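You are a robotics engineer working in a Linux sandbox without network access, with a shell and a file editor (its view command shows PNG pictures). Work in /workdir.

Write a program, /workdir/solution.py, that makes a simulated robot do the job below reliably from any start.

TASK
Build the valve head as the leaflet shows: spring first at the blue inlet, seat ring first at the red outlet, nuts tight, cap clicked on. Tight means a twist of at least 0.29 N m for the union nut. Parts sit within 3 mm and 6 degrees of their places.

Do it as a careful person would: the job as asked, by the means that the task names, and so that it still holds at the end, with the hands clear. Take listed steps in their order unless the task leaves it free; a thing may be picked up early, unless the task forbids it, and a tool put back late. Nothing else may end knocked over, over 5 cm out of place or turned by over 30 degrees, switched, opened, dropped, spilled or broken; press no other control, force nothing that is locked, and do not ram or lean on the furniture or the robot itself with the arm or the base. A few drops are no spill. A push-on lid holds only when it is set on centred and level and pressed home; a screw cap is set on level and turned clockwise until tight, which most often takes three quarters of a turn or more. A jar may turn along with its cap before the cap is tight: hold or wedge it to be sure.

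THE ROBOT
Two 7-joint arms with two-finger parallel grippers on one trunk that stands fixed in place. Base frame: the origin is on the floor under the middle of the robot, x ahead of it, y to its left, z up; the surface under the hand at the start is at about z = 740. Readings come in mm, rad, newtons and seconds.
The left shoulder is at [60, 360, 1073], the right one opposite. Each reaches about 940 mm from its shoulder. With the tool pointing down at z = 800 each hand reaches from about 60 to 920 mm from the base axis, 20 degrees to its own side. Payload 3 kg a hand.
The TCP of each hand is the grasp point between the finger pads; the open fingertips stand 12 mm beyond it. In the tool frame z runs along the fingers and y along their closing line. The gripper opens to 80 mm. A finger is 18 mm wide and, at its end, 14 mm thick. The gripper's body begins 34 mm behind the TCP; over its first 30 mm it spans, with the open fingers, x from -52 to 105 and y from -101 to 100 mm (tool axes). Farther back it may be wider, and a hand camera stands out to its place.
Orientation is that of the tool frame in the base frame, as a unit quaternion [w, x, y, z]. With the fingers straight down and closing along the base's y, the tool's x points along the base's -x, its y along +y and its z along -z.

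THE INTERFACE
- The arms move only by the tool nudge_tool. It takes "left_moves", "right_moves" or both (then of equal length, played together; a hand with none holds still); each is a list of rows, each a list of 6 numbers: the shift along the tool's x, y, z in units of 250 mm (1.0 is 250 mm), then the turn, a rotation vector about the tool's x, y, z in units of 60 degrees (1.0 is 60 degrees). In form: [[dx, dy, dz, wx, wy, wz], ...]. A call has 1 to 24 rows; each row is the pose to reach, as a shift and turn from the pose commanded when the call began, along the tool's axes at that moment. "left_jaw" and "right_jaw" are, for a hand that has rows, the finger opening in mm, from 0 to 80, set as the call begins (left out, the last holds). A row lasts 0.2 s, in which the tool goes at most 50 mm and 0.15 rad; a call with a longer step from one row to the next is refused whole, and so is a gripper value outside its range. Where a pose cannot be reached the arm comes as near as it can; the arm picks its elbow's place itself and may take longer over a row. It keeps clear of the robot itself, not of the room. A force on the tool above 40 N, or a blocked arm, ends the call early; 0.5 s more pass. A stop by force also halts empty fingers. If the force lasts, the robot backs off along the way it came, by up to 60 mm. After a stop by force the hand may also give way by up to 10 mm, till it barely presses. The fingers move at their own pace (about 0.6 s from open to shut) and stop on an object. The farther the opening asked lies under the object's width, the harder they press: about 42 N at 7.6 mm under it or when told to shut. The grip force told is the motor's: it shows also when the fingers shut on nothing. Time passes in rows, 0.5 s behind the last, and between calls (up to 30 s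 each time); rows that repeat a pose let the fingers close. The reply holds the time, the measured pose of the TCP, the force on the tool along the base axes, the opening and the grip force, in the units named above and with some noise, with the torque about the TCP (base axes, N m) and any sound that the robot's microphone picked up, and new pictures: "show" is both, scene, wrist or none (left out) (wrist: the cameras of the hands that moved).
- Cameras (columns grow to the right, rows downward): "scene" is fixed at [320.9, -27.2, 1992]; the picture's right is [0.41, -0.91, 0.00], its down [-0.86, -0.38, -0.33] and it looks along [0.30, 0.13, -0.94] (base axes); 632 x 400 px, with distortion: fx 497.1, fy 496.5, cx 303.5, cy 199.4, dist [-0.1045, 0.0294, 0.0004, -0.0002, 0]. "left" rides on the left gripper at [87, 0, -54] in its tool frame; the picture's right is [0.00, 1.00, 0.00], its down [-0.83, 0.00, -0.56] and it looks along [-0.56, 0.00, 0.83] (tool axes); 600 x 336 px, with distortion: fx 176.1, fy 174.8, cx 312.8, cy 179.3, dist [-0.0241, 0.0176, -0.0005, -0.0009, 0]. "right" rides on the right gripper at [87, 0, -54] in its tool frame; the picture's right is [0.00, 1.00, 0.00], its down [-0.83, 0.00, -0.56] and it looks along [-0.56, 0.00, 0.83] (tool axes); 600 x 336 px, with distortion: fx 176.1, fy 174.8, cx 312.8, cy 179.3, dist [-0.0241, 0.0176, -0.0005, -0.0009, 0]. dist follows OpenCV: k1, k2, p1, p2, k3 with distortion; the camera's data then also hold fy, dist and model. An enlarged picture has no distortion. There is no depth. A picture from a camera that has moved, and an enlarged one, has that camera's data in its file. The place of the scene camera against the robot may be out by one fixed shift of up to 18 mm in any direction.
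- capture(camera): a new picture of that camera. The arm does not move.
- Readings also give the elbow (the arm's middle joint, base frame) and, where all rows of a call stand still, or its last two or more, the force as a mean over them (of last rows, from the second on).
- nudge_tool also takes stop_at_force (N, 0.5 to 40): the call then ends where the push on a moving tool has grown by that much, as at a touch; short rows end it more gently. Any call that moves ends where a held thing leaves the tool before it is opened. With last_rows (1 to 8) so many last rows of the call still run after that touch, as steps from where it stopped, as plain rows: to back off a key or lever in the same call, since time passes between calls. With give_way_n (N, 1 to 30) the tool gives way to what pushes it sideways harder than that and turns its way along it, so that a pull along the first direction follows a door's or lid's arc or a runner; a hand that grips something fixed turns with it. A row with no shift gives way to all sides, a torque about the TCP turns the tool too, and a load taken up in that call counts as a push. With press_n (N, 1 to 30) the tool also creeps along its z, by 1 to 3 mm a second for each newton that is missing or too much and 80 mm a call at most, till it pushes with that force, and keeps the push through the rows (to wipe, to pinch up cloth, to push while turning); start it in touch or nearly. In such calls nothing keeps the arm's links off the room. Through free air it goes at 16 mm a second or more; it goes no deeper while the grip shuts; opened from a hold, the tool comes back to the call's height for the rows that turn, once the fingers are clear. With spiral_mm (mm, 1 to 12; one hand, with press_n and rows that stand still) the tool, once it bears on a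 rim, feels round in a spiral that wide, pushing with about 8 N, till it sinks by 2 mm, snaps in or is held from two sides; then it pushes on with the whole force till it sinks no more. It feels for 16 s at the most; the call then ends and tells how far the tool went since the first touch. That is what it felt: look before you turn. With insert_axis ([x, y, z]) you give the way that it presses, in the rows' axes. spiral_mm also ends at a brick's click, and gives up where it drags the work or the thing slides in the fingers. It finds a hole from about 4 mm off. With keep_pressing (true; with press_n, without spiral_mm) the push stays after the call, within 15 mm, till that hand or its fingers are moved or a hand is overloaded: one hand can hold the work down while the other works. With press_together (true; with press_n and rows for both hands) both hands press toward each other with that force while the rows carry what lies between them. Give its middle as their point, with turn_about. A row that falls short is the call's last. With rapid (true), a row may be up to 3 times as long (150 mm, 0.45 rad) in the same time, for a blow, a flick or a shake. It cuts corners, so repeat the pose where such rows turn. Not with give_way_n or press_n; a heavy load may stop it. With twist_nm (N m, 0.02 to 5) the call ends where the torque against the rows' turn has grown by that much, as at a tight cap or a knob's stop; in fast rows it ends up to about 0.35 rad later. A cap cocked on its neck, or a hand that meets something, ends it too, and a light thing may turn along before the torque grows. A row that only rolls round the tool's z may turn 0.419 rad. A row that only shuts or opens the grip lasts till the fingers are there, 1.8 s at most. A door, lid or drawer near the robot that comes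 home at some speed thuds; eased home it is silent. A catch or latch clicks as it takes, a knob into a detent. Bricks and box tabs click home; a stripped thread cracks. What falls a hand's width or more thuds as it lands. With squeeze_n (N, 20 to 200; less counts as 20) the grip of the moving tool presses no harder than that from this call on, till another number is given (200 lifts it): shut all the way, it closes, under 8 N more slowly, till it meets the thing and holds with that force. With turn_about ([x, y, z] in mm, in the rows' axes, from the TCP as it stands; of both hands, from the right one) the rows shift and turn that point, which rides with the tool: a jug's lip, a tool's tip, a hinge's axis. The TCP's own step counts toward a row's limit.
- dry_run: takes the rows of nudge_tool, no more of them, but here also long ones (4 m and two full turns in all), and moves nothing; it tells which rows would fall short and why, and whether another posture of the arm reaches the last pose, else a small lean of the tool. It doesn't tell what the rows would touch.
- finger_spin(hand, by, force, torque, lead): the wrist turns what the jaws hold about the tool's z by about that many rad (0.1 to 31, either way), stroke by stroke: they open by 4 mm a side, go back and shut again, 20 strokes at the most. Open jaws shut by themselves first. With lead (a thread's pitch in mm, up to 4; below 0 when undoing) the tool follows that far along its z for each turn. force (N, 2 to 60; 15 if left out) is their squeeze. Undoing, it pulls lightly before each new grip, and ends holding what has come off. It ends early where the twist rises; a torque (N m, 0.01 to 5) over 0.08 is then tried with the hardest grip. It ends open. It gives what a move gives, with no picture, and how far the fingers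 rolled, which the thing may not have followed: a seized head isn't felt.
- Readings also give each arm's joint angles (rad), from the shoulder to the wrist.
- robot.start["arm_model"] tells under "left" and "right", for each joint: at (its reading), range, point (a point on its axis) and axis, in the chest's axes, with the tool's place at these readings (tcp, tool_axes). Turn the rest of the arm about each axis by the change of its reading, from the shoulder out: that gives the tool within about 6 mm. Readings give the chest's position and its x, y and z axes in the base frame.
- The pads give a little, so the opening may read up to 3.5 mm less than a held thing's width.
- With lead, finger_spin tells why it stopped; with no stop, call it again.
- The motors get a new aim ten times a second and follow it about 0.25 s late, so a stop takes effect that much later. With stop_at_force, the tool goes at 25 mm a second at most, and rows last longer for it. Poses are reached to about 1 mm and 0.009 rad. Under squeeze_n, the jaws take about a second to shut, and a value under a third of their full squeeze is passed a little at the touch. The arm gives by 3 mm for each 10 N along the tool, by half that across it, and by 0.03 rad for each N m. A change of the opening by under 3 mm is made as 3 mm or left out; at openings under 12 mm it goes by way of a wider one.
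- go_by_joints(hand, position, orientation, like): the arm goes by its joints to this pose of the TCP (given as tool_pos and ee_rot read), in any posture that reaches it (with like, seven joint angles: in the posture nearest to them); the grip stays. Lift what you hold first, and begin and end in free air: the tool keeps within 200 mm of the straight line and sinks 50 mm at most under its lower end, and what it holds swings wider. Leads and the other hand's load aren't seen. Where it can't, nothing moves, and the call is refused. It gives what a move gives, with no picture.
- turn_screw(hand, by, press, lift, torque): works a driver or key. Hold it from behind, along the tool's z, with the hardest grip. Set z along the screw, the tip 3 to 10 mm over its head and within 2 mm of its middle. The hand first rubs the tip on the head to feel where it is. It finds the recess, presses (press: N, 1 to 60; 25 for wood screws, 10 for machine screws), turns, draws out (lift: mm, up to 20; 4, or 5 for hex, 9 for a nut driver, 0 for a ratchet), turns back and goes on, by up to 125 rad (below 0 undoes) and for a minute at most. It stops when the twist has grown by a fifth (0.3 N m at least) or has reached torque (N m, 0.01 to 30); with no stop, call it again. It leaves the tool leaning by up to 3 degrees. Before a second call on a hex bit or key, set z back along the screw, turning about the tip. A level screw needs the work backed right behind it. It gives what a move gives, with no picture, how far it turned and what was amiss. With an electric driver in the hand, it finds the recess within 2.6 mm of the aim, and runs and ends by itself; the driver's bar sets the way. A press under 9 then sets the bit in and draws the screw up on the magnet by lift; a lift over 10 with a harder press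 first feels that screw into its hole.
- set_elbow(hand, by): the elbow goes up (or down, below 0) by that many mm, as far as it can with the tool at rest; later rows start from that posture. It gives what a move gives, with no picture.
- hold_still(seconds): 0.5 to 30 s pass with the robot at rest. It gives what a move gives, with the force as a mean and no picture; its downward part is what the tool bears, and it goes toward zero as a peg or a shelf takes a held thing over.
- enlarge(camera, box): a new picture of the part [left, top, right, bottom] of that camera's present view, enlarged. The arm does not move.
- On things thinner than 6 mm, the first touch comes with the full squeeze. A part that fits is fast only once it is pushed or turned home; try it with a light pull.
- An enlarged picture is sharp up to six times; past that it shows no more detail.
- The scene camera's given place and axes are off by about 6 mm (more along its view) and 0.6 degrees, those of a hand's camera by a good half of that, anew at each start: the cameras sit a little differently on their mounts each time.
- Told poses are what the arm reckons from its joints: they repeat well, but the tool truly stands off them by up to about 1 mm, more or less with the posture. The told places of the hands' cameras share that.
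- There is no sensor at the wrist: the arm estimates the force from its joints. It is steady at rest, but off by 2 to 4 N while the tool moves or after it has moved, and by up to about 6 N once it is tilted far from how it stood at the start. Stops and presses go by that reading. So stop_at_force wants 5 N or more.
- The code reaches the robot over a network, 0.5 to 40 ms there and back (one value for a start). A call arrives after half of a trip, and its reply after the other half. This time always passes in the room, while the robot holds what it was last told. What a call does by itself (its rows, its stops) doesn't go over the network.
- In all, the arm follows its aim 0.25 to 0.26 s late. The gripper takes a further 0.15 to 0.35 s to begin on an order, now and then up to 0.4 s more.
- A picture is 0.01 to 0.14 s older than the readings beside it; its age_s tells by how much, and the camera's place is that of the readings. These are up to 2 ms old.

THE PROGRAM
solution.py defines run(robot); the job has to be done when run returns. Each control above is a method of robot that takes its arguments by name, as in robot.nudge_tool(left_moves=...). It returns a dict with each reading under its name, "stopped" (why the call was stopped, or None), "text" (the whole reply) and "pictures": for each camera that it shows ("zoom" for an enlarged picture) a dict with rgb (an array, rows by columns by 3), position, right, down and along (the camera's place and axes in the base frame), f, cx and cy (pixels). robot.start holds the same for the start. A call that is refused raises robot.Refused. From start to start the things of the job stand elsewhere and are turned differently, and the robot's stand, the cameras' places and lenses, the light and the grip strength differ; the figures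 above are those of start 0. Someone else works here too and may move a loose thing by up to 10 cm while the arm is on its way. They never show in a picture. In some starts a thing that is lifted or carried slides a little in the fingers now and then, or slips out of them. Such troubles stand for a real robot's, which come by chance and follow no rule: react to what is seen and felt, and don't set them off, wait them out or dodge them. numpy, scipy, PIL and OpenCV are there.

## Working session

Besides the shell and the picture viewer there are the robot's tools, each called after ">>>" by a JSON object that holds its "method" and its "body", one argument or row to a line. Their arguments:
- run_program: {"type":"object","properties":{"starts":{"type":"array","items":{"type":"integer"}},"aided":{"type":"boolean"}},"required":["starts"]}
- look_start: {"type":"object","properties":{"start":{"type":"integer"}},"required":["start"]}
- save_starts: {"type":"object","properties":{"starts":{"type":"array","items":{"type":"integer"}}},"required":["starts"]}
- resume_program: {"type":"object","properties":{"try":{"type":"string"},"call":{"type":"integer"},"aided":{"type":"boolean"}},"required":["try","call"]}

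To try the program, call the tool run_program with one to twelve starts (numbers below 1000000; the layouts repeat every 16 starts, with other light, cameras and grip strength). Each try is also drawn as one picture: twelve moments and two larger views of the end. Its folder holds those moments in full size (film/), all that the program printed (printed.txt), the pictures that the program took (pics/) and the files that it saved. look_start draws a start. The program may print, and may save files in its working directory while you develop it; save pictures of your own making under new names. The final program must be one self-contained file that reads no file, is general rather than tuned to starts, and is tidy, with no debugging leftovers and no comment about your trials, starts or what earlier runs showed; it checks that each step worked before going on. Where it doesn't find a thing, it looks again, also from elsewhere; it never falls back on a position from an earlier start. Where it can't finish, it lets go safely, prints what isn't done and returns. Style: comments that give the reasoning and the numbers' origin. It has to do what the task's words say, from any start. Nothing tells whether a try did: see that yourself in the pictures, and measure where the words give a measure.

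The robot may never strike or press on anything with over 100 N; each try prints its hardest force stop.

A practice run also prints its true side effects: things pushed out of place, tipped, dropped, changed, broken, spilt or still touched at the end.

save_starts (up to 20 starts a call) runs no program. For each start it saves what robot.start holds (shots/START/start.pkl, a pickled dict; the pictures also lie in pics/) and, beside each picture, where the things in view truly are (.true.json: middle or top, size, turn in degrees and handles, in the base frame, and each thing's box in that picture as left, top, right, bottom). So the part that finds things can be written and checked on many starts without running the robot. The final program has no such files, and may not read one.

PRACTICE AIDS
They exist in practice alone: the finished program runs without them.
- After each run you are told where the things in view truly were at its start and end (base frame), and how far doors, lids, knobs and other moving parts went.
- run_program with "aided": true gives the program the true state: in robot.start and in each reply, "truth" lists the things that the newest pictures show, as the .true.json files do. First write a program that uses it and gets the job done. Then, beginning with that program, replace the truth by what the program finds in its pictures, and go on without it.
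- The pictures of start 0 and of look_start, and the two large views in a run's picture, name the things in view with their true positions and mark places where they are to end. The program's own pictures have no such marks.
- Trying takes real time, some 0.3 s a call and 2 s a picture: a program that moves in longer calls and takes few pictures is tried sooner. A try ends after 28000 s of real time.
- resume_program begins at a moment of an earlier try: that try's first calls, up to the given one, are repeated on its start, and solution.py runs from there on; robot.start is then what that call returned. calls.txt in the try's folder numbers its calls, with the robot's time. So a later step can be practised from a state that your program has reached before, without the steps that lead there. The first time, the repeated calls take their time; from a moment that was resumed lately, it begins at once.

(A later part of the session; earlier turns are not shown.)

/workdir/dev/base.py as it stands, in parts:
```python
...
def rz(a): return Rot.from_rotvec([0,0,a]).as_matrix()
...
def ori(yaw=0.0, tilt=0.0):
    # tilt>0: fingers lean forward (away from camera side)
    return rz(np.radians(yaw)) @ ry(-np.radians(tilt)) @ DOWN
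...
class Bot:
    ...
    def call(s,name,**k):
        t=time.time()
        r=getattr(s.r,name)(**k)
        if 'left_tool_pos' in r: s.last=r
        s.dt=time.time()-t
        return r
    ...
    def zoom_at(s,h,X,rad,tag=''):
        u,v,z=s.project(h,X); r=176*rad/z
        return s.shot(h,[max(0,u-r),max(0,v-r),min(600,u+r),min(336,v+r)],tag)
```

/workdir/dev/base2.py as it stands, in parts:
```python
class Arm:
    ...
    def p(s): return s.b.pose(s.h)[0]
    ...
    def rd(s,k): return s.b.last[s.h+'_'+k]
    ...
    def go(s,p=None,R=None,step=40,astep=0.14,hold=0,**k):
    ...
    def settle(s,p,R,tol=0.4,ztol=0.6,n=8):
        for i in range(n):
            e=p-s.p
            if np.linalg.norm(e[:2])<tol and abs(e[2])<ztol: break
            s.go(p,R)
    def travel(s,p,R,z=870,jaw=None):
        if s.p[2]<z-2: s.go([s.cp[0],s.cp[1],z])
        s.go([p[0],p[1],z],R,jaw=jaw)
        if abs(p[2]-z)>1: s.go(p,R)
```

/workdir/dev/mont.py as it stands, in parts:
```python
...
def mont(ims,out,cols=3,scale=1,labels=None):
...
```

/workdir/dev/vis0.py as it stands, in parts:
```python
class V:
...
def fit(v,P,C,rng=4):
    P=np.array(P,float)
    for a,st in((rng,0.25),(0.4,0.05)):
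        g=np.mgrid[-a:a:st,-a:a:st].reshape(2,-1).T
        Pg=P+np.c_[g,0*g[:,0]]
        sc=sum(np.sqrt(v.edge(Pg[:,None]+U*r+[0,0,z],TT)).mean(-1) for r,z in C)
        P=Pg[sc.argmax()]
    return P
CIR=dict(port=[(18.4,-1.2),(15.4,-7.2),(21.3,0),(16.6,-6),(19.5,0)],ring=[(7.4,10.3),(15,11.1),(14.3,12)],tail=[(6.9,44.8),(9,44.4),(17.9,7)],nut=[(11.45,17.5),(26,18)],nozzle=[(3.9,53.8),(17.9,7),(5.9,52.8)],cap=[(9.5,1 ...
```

View /workdir/pics/m.png

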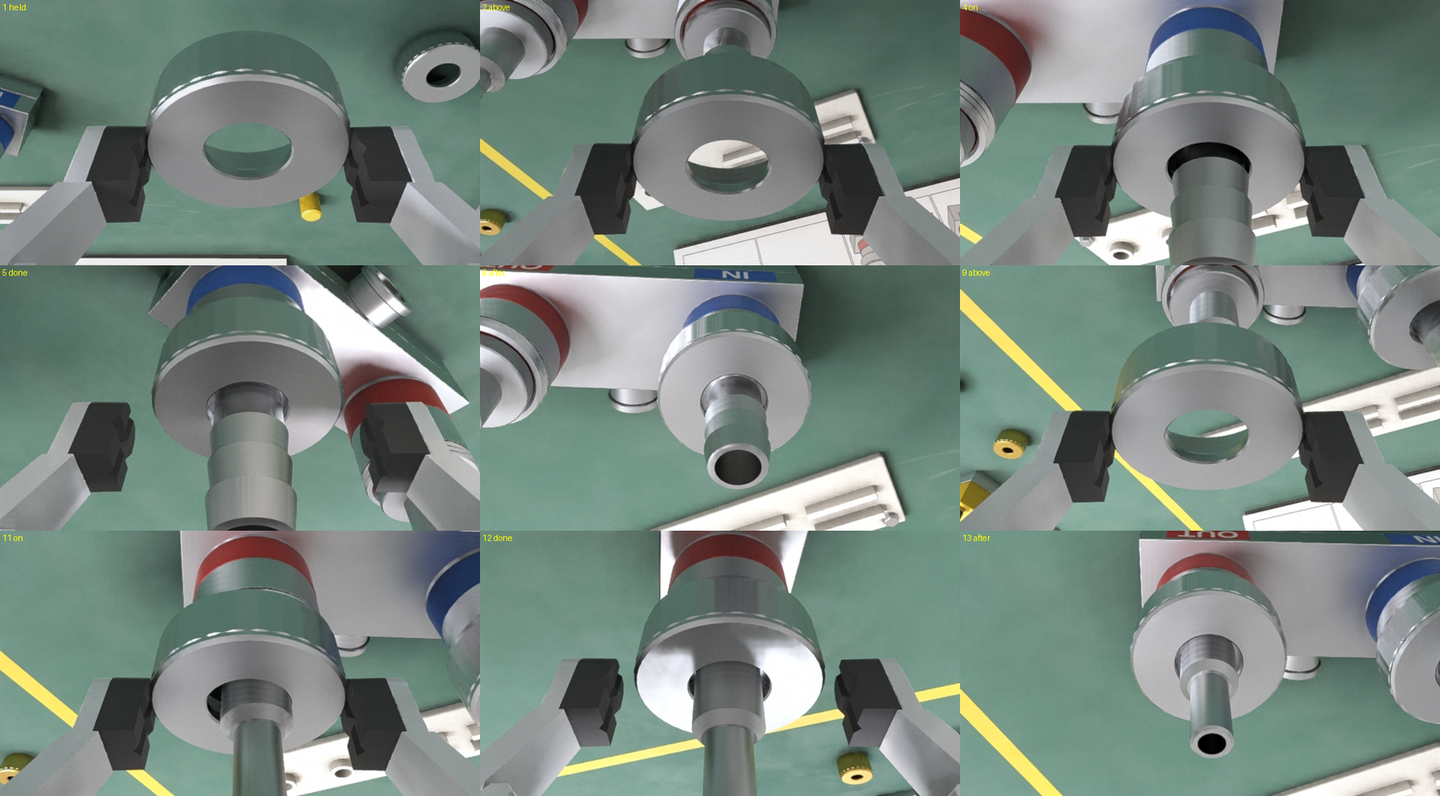

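```bash
cd /workdir; ls; ls dev runs; cat dev/base.py dev/base2.py dev/vis0.py
```

```text
dev
pics
runs
shots
solution.py
start0
dev:
base.py
base2.py
cal6.npy
e1.py
e2.py
e3.py
e4.py
e5.py
e6.py
e7.py
e8.py
e9.py
g1.py
g2.py
g3.py
g4.py
geo.py
mont.py
vis0.py

runs:
002_start0
003_start5
004_start0
005_start0
006_start2
007_start2
008_start2
009_start2
010_start2
011_start2
012_start2
import numpy as np, pickle, time, cv2
from scipy.spatial.transform import Rotation as Rot
DOWN = np.diag([-1.0, 1.0, -1.0])
def rz(a): return Rot.from_rotvec([0,0,a]).as_matrix()
def ry(a): return Rot.from_rotvec([0,a,0]).as_matrix()
def ori(yaw=0.0, tilt=0.0):
    # tilt>0: fingers lean forward (away from camera side)
    return rz(np.radians(yaw)) @ ry(-np.radians(tilt)) @ DOWN
def qmat(q): return Rot.from_quat([q[1],q[2],q[3],q[0]]).as_matrix()
class Bot:
    def __init__(s, robot):
        s.r = robot; s.last = robot.start; s.shots=[]
    def pose(s,h):
        return np.array(s.last[h+'_tool_pos'],float), qmat(s.last[h+'_ee_rot'])
    def call(s,name,**k):
        t=time.time()
        r=getattr(s.r,name)(**k)
        if 'left_tool_pos' in r: s.last=r
        s.dt=time.time()-t
        return r
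    def move(s,h,p=None,R=None,jaw=None,step=40,hold=0,**k):
        p0,R0=s.pose(h)
        p=p0 if p is None else np.array(p,float); R=R0 if R is None else R
        d=R0.T@(p-p0); w=Rot.from_matrix(R0.T@R).as_rotvec()
        n=int(max(1,np.ceil(np.linalg.norm(d)/step),np.ceil(np.linalg.norm(w)/0.14)))
        if n+hold>24:
            f=(24-hold)/n*0.99
            s.move(h,p0+f*(p-p0),R0@Rot.from_rotvec(w*f).as_matrix(),jaw,step,0,**k)
            return s.move(h,p,R,jaw,step,hold,**k)
        rows=[list(np.r_[d*i/n/250,w*i/n/(np.pi/3)]) for i in range(1,n+1)]
        rows+= [rows[-1]]*hold
        a={h+'_moves':[[float(v) for v in r] for r in rows]}
        if jaw is not None: a[h+'_jaw']=jaw
        r=s.call('nudge_tool',**a,**k)
        p1,R1=s.pose(h)
        print(f"move {h} t={r['clock']:.1f} real {s.dt:.1f} err {np.round(p1-p,2)} ang {np.degrees(Rot.from_matrix(R1@R.T).as_rotvec()).round(2)} gap {r[h+'_finger_gap']} gf {r[h+'_grip_force']} F {r[h+'_ft_force']} stop {r['stopped']}")
        return r
    def shot(s,h,box=None,tag='',cam=None):
        cam=cam or h
        r=s.call('capture',camera=cam) if box is None else s.call('enlarge',camera=cam,box=[float(b) for b in box])
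        pic=r['pictures'][cam if box is None else 'zoom']
        s.shots.append(dict(pic=pic,tag=tag,hand=h,cam=cam,box=box,state={k:v for k,v in s.last.items() if k not in('pictures','arm_model')},truth=r.get('truth')))
        print('shot',len(s.shots)-1,tag,f'real {s.dt:.1f}',{k:v for k,v in pic.items() if k in('f','cx','cy')},pic['rgb'].shape)
        return pic
    def save(s): pickle.dump(s.shots,open('shots.pkl','wb'))
    def project(s,h,X):
        p,R=s.pose(h)
        c=R.T@(np.array(X,float)-p)-np.array([87,0,-54.])
        u=np.array([c[1],c@[-.828,0,-.561],c@[-.561,0,.828]])
        return 312.8+176.1*u[0]/u[2],179.3+174.8*u[1]/u[2],u[2]
    def zoom_at(s,h,X,rad,tag=''):
        u,v,z=s.project(h,X); r=176*rad/z
        return s.shot(h,[max(0,u-r),max(0,v-r),min(600,u+r),min(336,v+r)],tag)
class Arm:
    def __init__(s,b,h):
        s.b=b; s.h=h; s.cp,s.cR=b.pose(h)
    @property
    def p(s): return s.b.pose(s.h)[0]
    @property
    def R(s): return s.b.pose(s.h)[1]
    def rd(s,k): return s.b.last[s.h+'_'+k]
    def rows(s,poses,jaw=None,free=True,quiet=False,**k):
        rows=[[float(v) for v in np.r_[s.cR.T@(p-s.cp)/250,Rot.from_matrix(s.cR.T@R).as_rotvec()/(np.pi/3)]] for p,R in poses]
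        a={s.h+'_moves':rows}
        if jaw is not None: a[s.h+'_jaw']=jaw
        r=s.b.call('nudge_tool',**a,**k)
        p,R=poses[-1]
        if r['stopped'] or 'press_n' in k: s.cp,s.cR=s.p,s.R
        else:
            s.cp,s.cR=p.copy(),R.copy()
            if free:
                s.cp=p+0.3*(s.p-p); s.cR=Rot.from_rotvec(0.3*Rot.from_matrix(s.R@R.T).as_rotvec()).as_matrix()@R
        extra=[l for l in r['text'].split('\n') if not l.startswith(('left','right','chest','clock'))]
        print(f"mv t={r['clock']:.1f} e {np.round(s.p-p,1)} a {np.degrees(Rot.from_matrix(s.R@R.T).as_rotvec()).round(1)} z {s.p[2]} gap {s.rd('finger_gap')} {s.rd('grip_force')} F {s.rd('ft_force')} T {s.rd('torque')} {extra}")
        return r
    def go(s,p=None,R=None,step=40,astep=0.14,hold=0,**k):
        p=s.cp if p is None else np.array(p,float); R=s.cR if R is None else R
        while True:
            p0,R0=s.cp,s.cR
            w=Rot.from_matrix(R0.T@R).as_rotvec()
            n=int(max(1,np.ceil(np.linalg.norm(p-p0)/step),np.ceil(np.linalg.norm(w)/astep)))
            poses=[(p0+(p-p0)*i/n,R0@Rot.from_rotvec(w*i/n).as_matrix()) for i in range(1,n+1)]+[(p,R)]*hold
            r=s.rows(poses[:24],**k)
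            if len(poses)<=24 or r['stopped']: return r
    def settle(s,p,R,tol=0.4,ztol=0.6,n=8):
        for i in range(n):
            e=p-s.p
            if np.linalg.norm(e[:2])<tol and abs(e[2])<ztol: break
            s.go(p,R)
    def travel(s,p,R,z=870,jaw=None):
        if s.p[2]<z-2: s.go([s.cp[0],s.cp[1],z])
        s.go([p[0],p[1],z],R,jaw=jaw)
        if abs(p[2]-z)>1: s.go(p,R)
class V:
    def __init__(s,pic,cal=np.zeros(6),sig=1.0):
        s.pic=pic; s.rgb=pic['rgb']
        A=np.array([pic['right'],pic['down'],pic['along']]).T
        U,_,Vt=np.linalg.svd(A); s.A0=U@Vt; s.c0=np.array(pic['position'],float)
        s.f=pic['f']; s.cx=pic['cx']; s.cy=pic['cy']; s.set(cal)
        im=cv2.GaussianBlur(np.sqrt(s.rgb.astype(np.float32)/255+0.02),(0,0),sig)
        s.gx=cv2.Sobel(im,cv2.CV_32F,1,0)/8; s.gy=cv2.Sobel(im,cv2.CV_32F,0,1)/8
    def set(s,cal):
        s.A=s.A0@Rot.from_rotvec(np.radians(cal[3:])).as_matrix(); s.c=s.c0+s.A0@cal[:3]
    def proj(s,X):
        q=(X-s.c)@s.A
        return np.stack([s.cx+s.f*q[...,0]/q[...,2],s.cy+s.f*q[...,1]/q[...,2]],-1)
    def samp(s,im,uv):
        sh=uv.shape[:-1]; u=uv.reshape(-1,2).astype(np.float32)
        n=len(u); m=(-n)%1000; u=np.r_[u,np.zeros((m,2),np.float32)].reshape(-1,1000,2)
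        return cv2.remap(im,u[...,0].copy(),u[...,1].copy(),cv2.INTER_LINEAR).reshape(-1,im.shape[2])[:n].reshape(*sh,-1)
    def edge(s,X,T):
        uv=s.proj(X); t=s.proj(X+0.01*T)-uv; t/=np.linalg.norm(t,axis=-1,keepdims=True)
        g=s.samp(s.gx,uv)*t[...,1:2]-s.samp(s.gy,uv)*t[...,0:1]
        return np.linalg.norm(g,axis=-1)
ang=np.linspace(0,2*np.pi,60,endpoint=False)
U=np.c_[np.cos(ang),np.sin(ang),0*ang]; TT=np.c_[-np.sin(ang),np.cos(ang),0*ang]
def fit(v,P,C,rng=4):
    P=np.array(P,float)
    for a,st in((rng,0.25),(0.4,0.05)):
        g=np.mgrid[-a:a:st,-a:a:st].reshape(2,-1).T
        Pg=P+np.c_[g,0*g[:,0]]
        sc=sum(np.sqrt(v.edge(Pg[:,None]+U*r+[0,0,z],TT)).mean(-1) for r,z in C)
        P=Pg[sc.argmax()]
    return P
CIR=dict(port=[(18.4,-1.2),(15.4,-7.2),(21.3,0),(16.6,-6),(19.5,0)],ring=[(7.4,10.3),(15,11.1),(14.3,12)],tail=[(6.9,44.8),(9,44.4),(17.9,7)],nut=[(11.45,17.5),(26,18)],nozzle=[(3.9,53.8),(17.9,7),(5.9,52.8)],cap=[(9.5,18.3),(8.1,20)],gasket=[(11.9,3.4),(18,3.4)])
```

```bash
cd /workdir; cat dev/e8.py dev/e9.py; cat dev/mont.py; cat shots/2/pics/*scene*.true.json | head -c 5000
```

```text
CAL=np.array([-2.6,0.51,-2.79,-0.08,0.24,-0.23])
def run(robot):
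    b=Bot(robot); h='left'; a=Arm(b,h)
    def truth(n):
        r=b.call('capture',camera='left'); return [t for t in r['truth'] if t['name']==n]
    def report(tag):
        r=b.call('capture',camera='left')
        print('##',tag,[(t['name'].split()[-1],*map(int,t['centre']),t['tilt']) for t in r['truth'] if np.hypot(*(t['centre'][:2]-ports[c][:2]))<30 or 'body' in t['name']])
    Arm(b,'right').go([450,-400,1050])
    ports={'red':np.array([547.9,16.6,806]),'blue':np.array([587.95,99.45,806])}
    R=ori(-26)
    def locate_port(c):
        a.travel(ports[c]+[20,-7,75],R,z=890)
        v=V(b.zoom_at(h,ports[c],32,'port '+c),CAL)
        ports[c]=fit(v,ports[c],CIR['port'][::2],3); print('port',c,ports[c].round(2))
    jobs=[('valve spring',(508,204),'blue',None,21,30,11,-9.5,0),
          ('seat ring',(611,210),'red','ring',12,30,8,-7.8,-90),
          ('valve ball',(601,333),'blue',None,22,22,7,-6,0),
          ('valve ball',(766,287),'red',None,22,22,7,-6,0),
          ('seat ring',(670,285),'blue','ring',12,30,8,-7.8,0),
          ('valve spring',(480,90),'red',None,21,30,11,-9.5,-26),
          ('red gasket',(735,116),'blue','gasket',4,36,0.7,-0.3,0),
          ('red gasket',(736,23),'red','gasket',4,36,0.7,-0.3,0),
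          ('barbed hose tail',(707,208),'blue','tail',45,20,22,-3.5,0),
          ('filling nozzle',(803,399),'red','nozzle',54,19,14,-3.5,0)]
    for name,xy,c,mod,H,D,tip,low,yaw in jobs:
        op=15 if mod=='gasket' else min(80,D+24)
        a.travel([xy[0]-10,xy[1],890],ori(0),z=890,jaw=op)
        t=min(truth(name),key=lambda t:np.hypot(t['centre'][0]-xy[0],t['centre'][1]-xy[1]))
        P=np.r_[t['centre'][:2],t['centre'][2]-H/2 if mod=='gasket' else 740]
        Rg=ori(yaw)
        a.travel(P+[0,0,H+45],Rg,z=890)
        v=V(b.zoom_at(h,P+[0,0,H/2],32,name),CAL)
        if mod: P=fit(v,P,CIR[mod],2)
        print('====',name,t['centre'],P.round(2))
        G=P+[0,0,tip+12]
        if mod=='gasket': G=G+Rg[:,1]*14.5
        a.go(G+[0,0,8],Rg); a.go(G,Rg,stop_at_force=8); a.settle(G,Rg,0.6,0.4)
        a.go(jaw=0,hold=7,squeeze_n=20,free=False)
        off=Rg.T@(P-a.p); off[1]=0 if mod!='gasket' else -(18-a.rd('finger_gap')/2-0.3)
        a.go([a.cp[0],a.cp[1],900])
        v=V(b.zoom_at(h,a.p+Rg@off+[0,0,H/2],32,'held'),CAL)
        if mod:
            X=fit(v,a.p+a.R@off,CIR[mod],2); o2=a.R.T@(X-a.p); print('inhand',off.round(2),o2.round(2))
            if mod=='gasket': off[1]=o2[1]
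        locate_port(c)
        Q=ports[c]-R@off
        a.go(Q+[0,0,4],R); a.settle(Q+[0,0,4],R)
        b.zoom_at(h,ports[c]+[0,0,8],36,'above')
        a.go(Q+[0,0,low],R,step=2,stop_at_force=6,free=False)
        if mod=='gasket': a.settle(Q+[0,0,low],R)
        b.zoom_at(h,ports[c],36,'in')
        r=a.go(jaw=14 if mod=='gasket' else D+8,hold=4,free=False)
        a.go([a.cp[0],a.cp[1],895]); a.go(ports[c]+[60,-22,90],R)
        b.zoom_at(h,ports[c],32,'after'); report(name)
        b.save()
CAL=np.array([-2.6,0.51,-2.79,-0.08,0.24,-0.23])
def run(robot):
    b=Bot(robot); b.call('hold_still',seconds=0.5); h='left'; a=Arm(b,h)
    def truth(n):
        r=b.call('capture',camera='left'); return [t for t in r['truth'] if t['name']==n]
    def report(tag):
        r=b.call('capture',camera='left')
        print('##',tag,[(t['name'].split()[-1],*map(int,t['centre']),t['tilt'],t['yaw']) for t in r['truth'] if (np.hypot(*(t['centre'][:2]-ports[c][:2]))<30 and t['centre'][2]>800) or 'body' in t['name']])
    ports={'red':np.array([547.9,16.6,806]),'blue':np.array([587.95,99.65,806])}
    R=ori(-26)
    for c,xy in (('blue',(451.1,288.7)),('red',(548,428))):
        P=np.r_[xy,740]; Rg=ori(0)
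        a.travel(P+[0,0,70],Rg,z=920,jaw=74)
        P=fit(V(b.zoom_at(h,P+[0,0,9],36,'nut'),CAL),P,CIR['nut'],2)
        G=P+[0,0,12+13.5]
        a.go(G+[0,0,8],Rg); a.go(G,Rg,stop_at_force=8); a.settle(G,Rg,0.6,0.4)
        a.go(jaw=0,hold=7,squeeze_n=30,free=False)
        off=Rg.T@(P-a.p); off[1]=0
        a.go([a.cp[0],a.cp[1],900])
        v=V(b.zoom_at(h,a.p+Rg@off+[0,0,9],36,'held'),CAL)
        X=fit(v,a.p+a.R@off,CIR['nut'],2); print('inhand',off.round(2),(a.R.T@(X-a.p)).round(2))
        Q=ports[c]-R@off
        a.travel(Q+[0,0,48],R,z=900); a.settle(Q+[0,0,48],R)
        b.zoom_at(h,ports[c]+[0,0,50],40,'above')
        a.go(Q+[0,0,4],R,step=6,stop_at_force=6,free=False); a.settle(Q+[0,0,4],R)
        b.zoom_at(h,ports[c]+[0,0,8],40,'low')
        a.go(Q+[0,0,-12],R,step=1.5,stop_at_force=6,free=False)
        print('nut bottom',(a.p+a.R@off)[2]-806)
        b.zoom_at(h,ports[c],40,'on'); report('on')
        if c=='blue':
            for k in range(8):
                r=b.call('finger_spin',hand=h,by=3.0,force=20,torque=0.45,lead=2.0)
                print('SPIN',r['clock'],b.dt,a.p,a.rd('joint angles')[6],a.rd('finger_gap'),a.rd('torque'),[l for l in r['text'].split('\n') if not l.startswith(('left_','right','chest','clock'))],[k for k in r if not k.startswith(('left','right'))])
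                report('spun')
                if 'tight' in r['text'] or 'twist' in r['text']: break
            a.cp,a.cR=a.p,a.R
        else:
            for k in range(10):
                a.go(jaw=0,hold=5,squeeze_n=40,free=False)
                for j in range(3):
                    r=a.go(R=a.cR@rz(np.radians(30)),astep=0.1,press_n=8,twist_nm=0.3); 
                    if r['stopped']: break
                report('own')
                a.go(jaw=64,hold=3,free=False)
                if r['stopped']: break
                a.go(R=R)
        b.zoom_at(h,ports[c],40,'done')
        a.go([a.cp[0],a.cp[1],900],jaw=70)
        a.go(ports[c]+[0,0,90],R)
        b.zoom_at(h,ports[c]+[0,0,10],45,'after'); report('after')
        b.save()
import sys,pickle,numpy as np
from PIL import Image, ImageDraw
def mont(ims,out,cols=3,scale=1,labels=None):
    w=max(i.shape[1] for i in ims); h=max(i.shape[0] for i in ims)
    rows=(len(ims)+cols-1)//cols
    W=Image.new('RGB',(w*cols,h*rows))
    d=ImageDraw.Draw(W)
    for k,im in enumerate(ims):
        W.paste(Image.fromarray(im),((k%cols)*w,(k//cols)*h))
        if labels: d.text(((k%cols)*w+3,(k//cols)*h+3),str(labels[k]),fill=(255,255,0))
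    if scale!=1: W=W.resize((int(W.width*scale),int(W.height*scale)),Image.LANCZOS)
    W.save(out)
if __name__=='__main__':
    S=pickle.load(open(sys.argv[1]+'/shots.pkl','rb'))
    idx=eval(sys.argv[2]); cols=int(sys.argv[3]) if len(sys.argv)>3 else 3
    sc=float(sys.argv[4]) if len(sys.argv)>4 else 1
    mont([S[i]['pic']['rgb'] for i in idx],'/workdir/pics/m.png',cols,sc,[f"{i} {S[i]['tag']}" for i in idx])
{"time_s": 0.0, "things": [{"name": "valve head body", "centre": [574.0, 56.0, 773.0], "size": [148.0, 68.0, 66.0], "yaw": -116.0, "tilt": 0, "foot_top_z": [740.0, 806.0], "box": [278, 242, 329, 338]}, {"name": "valve spring", "centre": [434.0, 72.0, 750.0], "size": [30.0, 30.0, 21.0], "yaw": 17.0, "tilt": 0, "foot_top_z": [740.0, 761.0], "box": [206, 300, 226, 320]}, {"name": "valve ball", "centre": [601.0, 333.0, 751.0], "size": [22.0, 22.0, 22.0], "yaw": 6.0, "tilt": 0, "foot_top_z": [740.0, 762.0], "box": [266, 195, 277, 206]}, {"name": "seat ring", "centre": [611.0, 210.0, 746.0], "size": [30.0, 30.0, 12.0], "yaw": -80.0, "tilt": 0, "foot_top_z": [740.0, 752.0], "box": [288, 230, 305, 244]}, {"name": "red gasket", "centre": [735.0, 116.0, 756.0], "size": [36.0, 36.0, 4.0], "yaw": -76.0, "tilt": 0, "foot_top_z": [754.0, 758.0], "box": [371, 242, 392, 257]}, {"name": "seat ring", "centre": [670.0, 285.0, 746.0], "size": [30.0, 30.0, 12.0], "yaw": -76.0, "tilt": 0, "foot_top_z": [740.0, 752.0], "box": [304, 203, 320, 216]}, {"name": "valve ball", "centre": [766.0, 287.0, 751.0], "size": [22.0, 22.0, 22.0], "yaw": -7.0, "tilt": 0, "foot_top_z": [740.0, 762.0], "box": [350, 192, 362, 204]}, {"name": "valve spring", "centre": [508.0, 204.0, 750.0], "size": [30.0, 30.0, 21.0], "yaw": -90.0, "tilt": 0, "foot_top_z": [740.0, 761.0], "box": [234, 240, 251, 257]}, {"name":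 "red gasket", "centre": [736.0, 23.0, 756.0], "size": [36.0, 36.0, 4.0], "yaw": -98.0, "tilt": 5, "foot_top_z": [752.0, 759.0], "box": [397, 275, 420, 293]}, {"name": "barbed hose tail", "centre": [707.0, 208.0, 762.0], "size": [36.0, 36.0, 45.0], "yaw": -104.0, "tilt": 0, "foot_top_z": [740.0, 785.0], "box": [336, 208, 355, 236]}, {"name": "filling nozzle", "centre": [803.0, 399.0, 767.0], "size": [36.0, 36.0, 54.0], "yaw": -13.0, "tilt": 0, "foot_top_z": [740.0, 794.0], "box": [341, 151, 358, 177]}, {"name": "union nut", "centre": [450.0, 289.0, 749.0], "size": [54.0, 54.0, 18.0], "yaw": 91.0, "tilt": 0, "foot_top_z": [740.0, 758.0], "box": [186, 216, 216, 241]}, {"name": "union nut", "centre": [548.0, 428.0, 749.0], "size": [54.0, 54.0, 18.0], "yaw": -156.0, "tilt": 0, "foot_top_z": [740.0, 758.0], "box": [222, 173, 248, 193]}, {"name": "nozzle cap", "centre": [725.0, 355.0, 750.0], "size": [19.0, 19.0, 20.0], "yaw": -86.0, "tilt": 0, "foot_top_z": [740.0, 760.0], "box": [320, 180, 329, 191]}, {"name": "coil nut", "centre": [567.0, -207.0, 746.0], "size": [24.0, 24.0, 13.0], "yaw": -90.0, "tilt": 0, "foot_top_z": [740.0, 753.0]}, {"name": "coil nut", "centre": [642.0, -207.0, 746.0], "size": [24.0, 24.0, 13.0], "yaw": -90.0, "tilt": 0, "foot_top_z": [740.0, 753.0]}]}
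```

```bash
cd /workdir; python -c "
import pickle,sys
sys.path.insert(0,'dev')
from mont import mont
import numpy as np
from PIL import Image
ims=[np.array(Image.open(f'shots/{i}/pics/'+[f for f in __import__('os').listdir(f'shots/{i}/pics') if f.endswith('scene.png')][0]).convert('RGB')) for i in range(16)]
mont(ims[:6],'pics/m.png',3,1,list(range(6)))
mont(ims[6:12],'pics/m2.png',3,1,list(range(6,12)))
"; ls shots/2 shots/2/pics runs/012_start2 runs/012_start2/pics | head -60
```

```text
runs/012_start2:
calls.txt
film
film.png
pics
printed.txt
shots.pkl
solution.py

runs/012_start2/pics:
289_left.json
289_left.png
294_zoom.json
294_zoom.png
301_zoom.json
301_zoom.png
309_zoom.json
309_zoom.png
319_zoom.json
319_zoom.png
321_zoom.json
321_zoom.png
322_left.json
322_left.png
324_left.json
324_left.png
327_left.json
327_left.png
330_left.json
330_left.png
333_left.json
333_left.png
336_left.json
336_left.png
339_left.json
339_left.png
342_left.json
342_left.png
343_zoom.json
343_zoom.png
346_zoom.json
346_zoom.png
347_left.json
347_left.png
351_zoom.json
351_zoom.png
358_zoom.json
358_zoom.png
362_zoom.json
362_zoom.png
366_zoom.json
366_zoom.png
368_zoom.json
368_zoom.png
369_left.json
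369_left.png
374_left.json
374_left.png
382_left.json
382_left.png
```

View /workdir/pics/m.png

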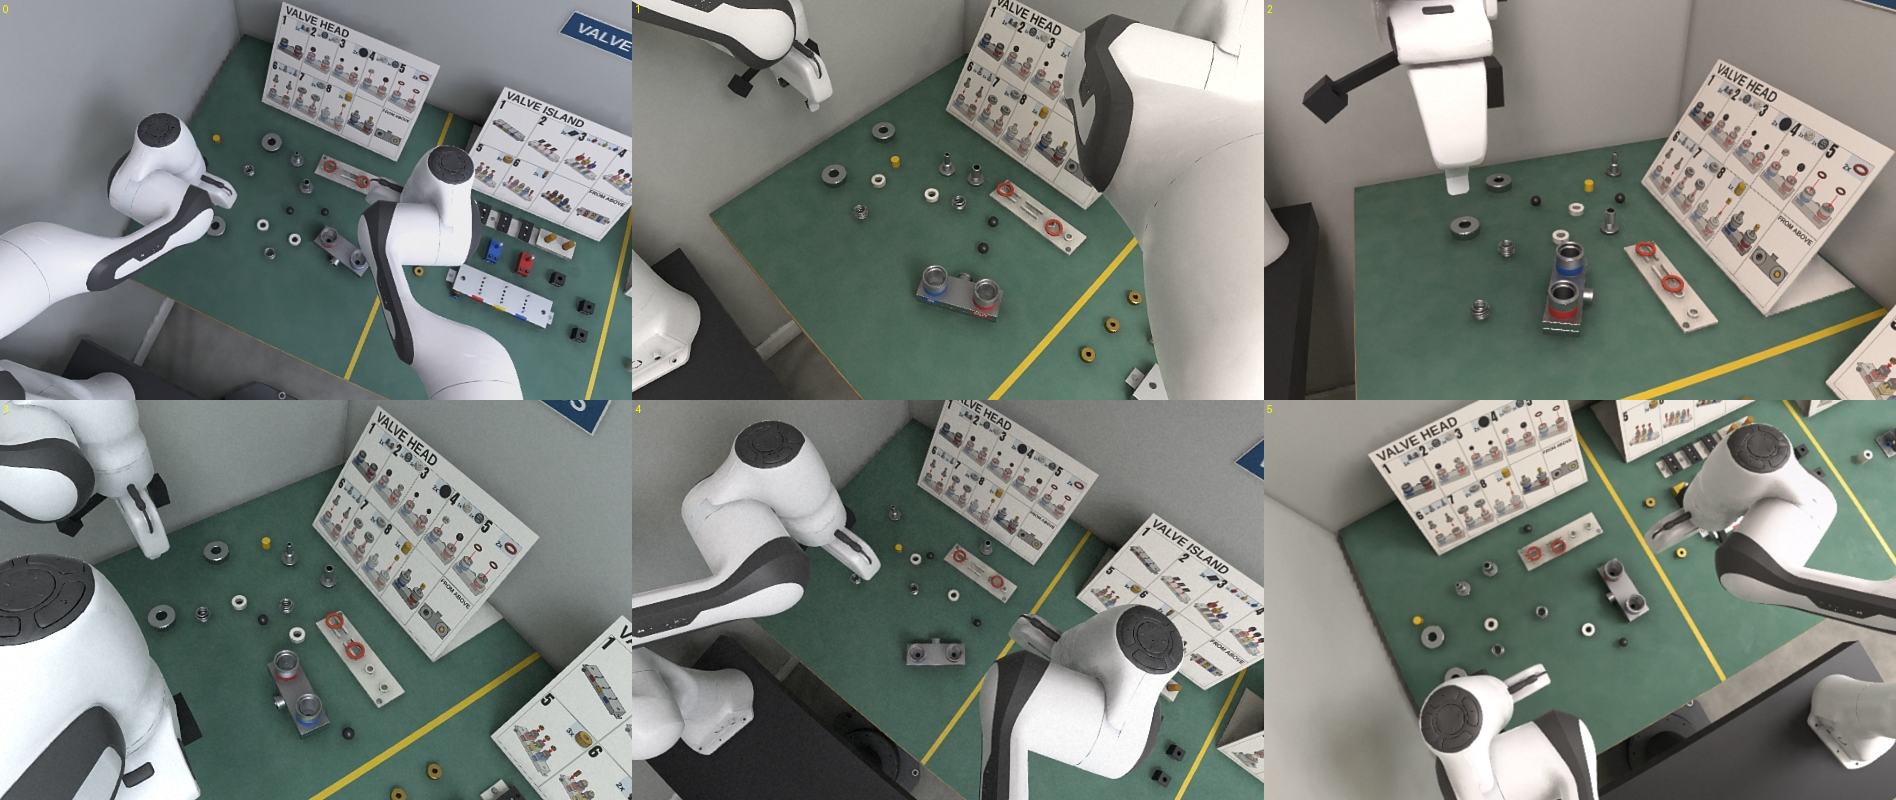

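```bash
cd /workdir; tail -5 runs/012_start2/calls.txt | cut -c1-250; tail -25 runs/012_start2/printed.txt | cut -c1-300
cat > dev/e10.py <<'EOF'
CAL=np.array([-2.6,0.51,-2.79,-0.08,0.24,-0.23])
def run(robot):
    b=Bot(robot); b.call('hold_still',seconds=0.5); h='left'; a=Arm(b,h)
    def T():
        return b.call('capture',camera='left')['truth']
    def report(tag,p):
        print('##',tag,[(t['name'].split()[-1],*map(int,t['centre']),t['tilt'],t['yaw']) for t in T() if (np.hypot(*(t['centre'][:2]-p[:2]))<30 and t['name']=='union nut') or 'body' in t['name']])
    nuts=[np.array(t['centre'],float) for t in T() if t['name']=='union nut']
    print(nuts)
    P=min(nuts,key=lambda p:p[2]); P[2]=798
    R=ori(20)
    a.travel(P+[0,0,90],R,z=900,jaw=70)
    P=fit(V(b.zoom_at(h,P+[0,0,9],36,'nut'),CAL),P,CIR['nut'],2); print(P)
    G=np.r_[P[:2],824]
    a.go(G+[0,0,8],R); a.go(G,R,stop_at_force=8); a.settle(G,R)
    report('before',P)
    a.go(jaw=0,hold=7,squeeze_n=60,free=False)
    report('gripped',P)
    for k in range(10):
        a.go(R=a.cR@rz(np.radians(2)),hold=3,free=False)
        report(f'q7 {a.rd("joint angles")[6]}',P)
EOF
cat dev/base.py dev/base2.py dev/vis0.py dev/e10.py > solution.py
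```

```text
391 536.8 s enlarge
392 538.2 s nudge_tool
393 541.0 s nudge_tool
394 541.0 s enlarge
395 541.0 s capture
mv t=504.4 e [1.3 0.6 0.4] a [ 0.1  0.2 -0.2] z 824.2 gap 53.4 37.5 F [0.7, 5.7, 9.9] T [0.13, 0.0, 0.1] []
mv t=506.1 e [1.  0.3 0.2] a [ 0.2  0.  -0.2] z 824.0 gap 53.4 37.0 F [0.8, 3.3, 6.6] T [0.01, 0.04, 0.12] []
mv t=507.8 e [-0.6  0.1  0. ] a [ 0.2 -0.  -0.1] z 824.0 gap 53.4 37.1 F [-0.5, 2.9, 9.2] T [0.33, -0.17, -0.05] []
mv t=509.5 e [-0.4  0.  -0.2] a [-0.2 -0.   0.2] z 823.8 gap 53.4 37.1 F [0.7, 3.3, 10.2] T [0.13, -0.08, 0.05] []
## own [('body', 576, 55, 773, 0, -118.0), ('gasket', 548, 18, 802, 0, -129.0), ('nozzle', 548, 18, 831, 0, -47.0), ('nut', 548, 18, 810, 0, -91.0)]
mv t=511.4 e [-0.1  0.   0. ] a [0. 0. 0.] z 823.8 gap 64.6 0.1 F [1.0, 0.0, 1.1] T [0.2, 0.1, 0.01] []
mv t=514.5 e [-0.6 -1.3  0.1] a [-0.1  0.1 -0. ] z 823.9 gap 64.6 0.2 F [-0.8, -2.4, 4.2] T [0.26, -0.21, 0.11] []
mv t=516.6 e [0.9 0.4 0.4] a [-0.   0.2 -0.1] z 824.2 gap 53.4 36.5 F [-0.4, 3.0, 7.0] T [0.07, -0.22, 0.02] []
mv t=518.4 e [0.8 0.2 0.2] a [ 0.1  0.2 -0. ] z 824.0 gap 53.4 37.2 F [0.8, 2.7, 7.9] T [0.13, -0.01, 0.07] []
mv t=520.1 e [-0.2  0.  -0.1] a [-0.  -0.1  0.2] z 823.9 gap 53.4 37.0 F [0.1, 3.6, 8.3] T [0.18, 0.17, 0.04] []
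mv t=521.8 e [-0.2  0.  -0.2] a [-0.  -0.2  0. ] z 823.7 gap 53.4 37.2 F [0.0, 3.1, 5.7] T [0.13, -0.01, 0.04] []
## own [('body', 576, 55, 773, 0, -117.0), ('gasket', 549, 18, 802, 0, -128.0), ('nozzle', 548, 18, 831, 0, -46.0), ('nut', 548, 17, 809, 0, 179.0)]
mv t=524.0 e [0.  0.  0.1] a [0. 0. 0.] z 823.8 gap 64.3 0.1 F [-1.0, 1.1, -0.4] T [0.11, -0.08, -0.03] []
mv t=527.0 e [-0.1 -1.3  0.1] a [-0.1  0.2 -0.1] z 823.8 gap 64.3 0.1 F [-0.9, -1.0, 7.4] T [0.05, -0.1, -0.1] []
mv t=529.1 e [0.9 1.1 0.3] a [ 0.2  0.1 -0.1] z 824.0 gap 53.4 36.7 F [1.6, 4.4, 7.7] T [0.28, -0.18, 0.05] []
mv t=530.9 e [0.8 1.  0.2] a [-0.  -0.2 -0.2] z 823.9 gap 53.4 37.1 F [0.5, 1.0, 8.3] T [0.39, 0.05, -0.06] []
mv t=532.6 e [-0.2 -0.1 -0.2] a [0.1 0.1 0.3] z 823.7 gap 53.4 37.3 F [0.2, 3.7, 9.3] T [0.0, 0.1, -0.01] []
mv t=535.2 e [-0.1  0.   0. ] a [-0.3  0.2  4.3] z 823.7 gap 53.4 37.0 F [0.4, -0.4, 0.3] T [0.11, 0.07, -0.05] ['stopped in row 6 (left hand): the torque grew by the amount asked; the commanded pose is now the measured one']
## own [('body', 576, 55, 773, 0, -117.0), ('gasket', 549, 18, 802, 0, -128.0), ('nozzle', 548, 18, 831, 0, -47.0), ('nut', 549, 18, 809, 0, 94.0)]
mv t=536.8 e [0.  0.  0.1] a [0. 0. 0.] z 823.8 gap 64.3 0.1 F [0.7, 0.2, -0.4] T [0.09, -0.01, 0.01] []
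shot 12 done real 0.4 {'f': 443.9, 'cx': 301.9, 'cy': 32.1} (332, 600, 3)
mv t=538.2 e [-0.1 -0.5 -0.4] a [0. 0. 0.] z 899.6 gap 70.4 0.1 F [-1.2, 0.6, -1.9] T [0.1, 0.03, -0.07] []
mv t=541.0 e [ 0.1 -1.2  0.4] a [0.5 0.  0.1] z 896.4 gap 70.4 0.1 F [0.5, 1.2, -0.3] T [0.01, -0.01, -0.06] []
shot 13 after real 0.5 {'f': 583.7, 'cx': 298.2, 'cy': 179.1} (332, 600, 3)
## after [('body', 576, 55, 773, 0, -117.0), ('gasket', 549, 18, 802, 0, -128.0), ('nozzle', 548, 18, 831, 0, -47.0), ('nut', 549, 18, 809, 0, 94.0)]
```

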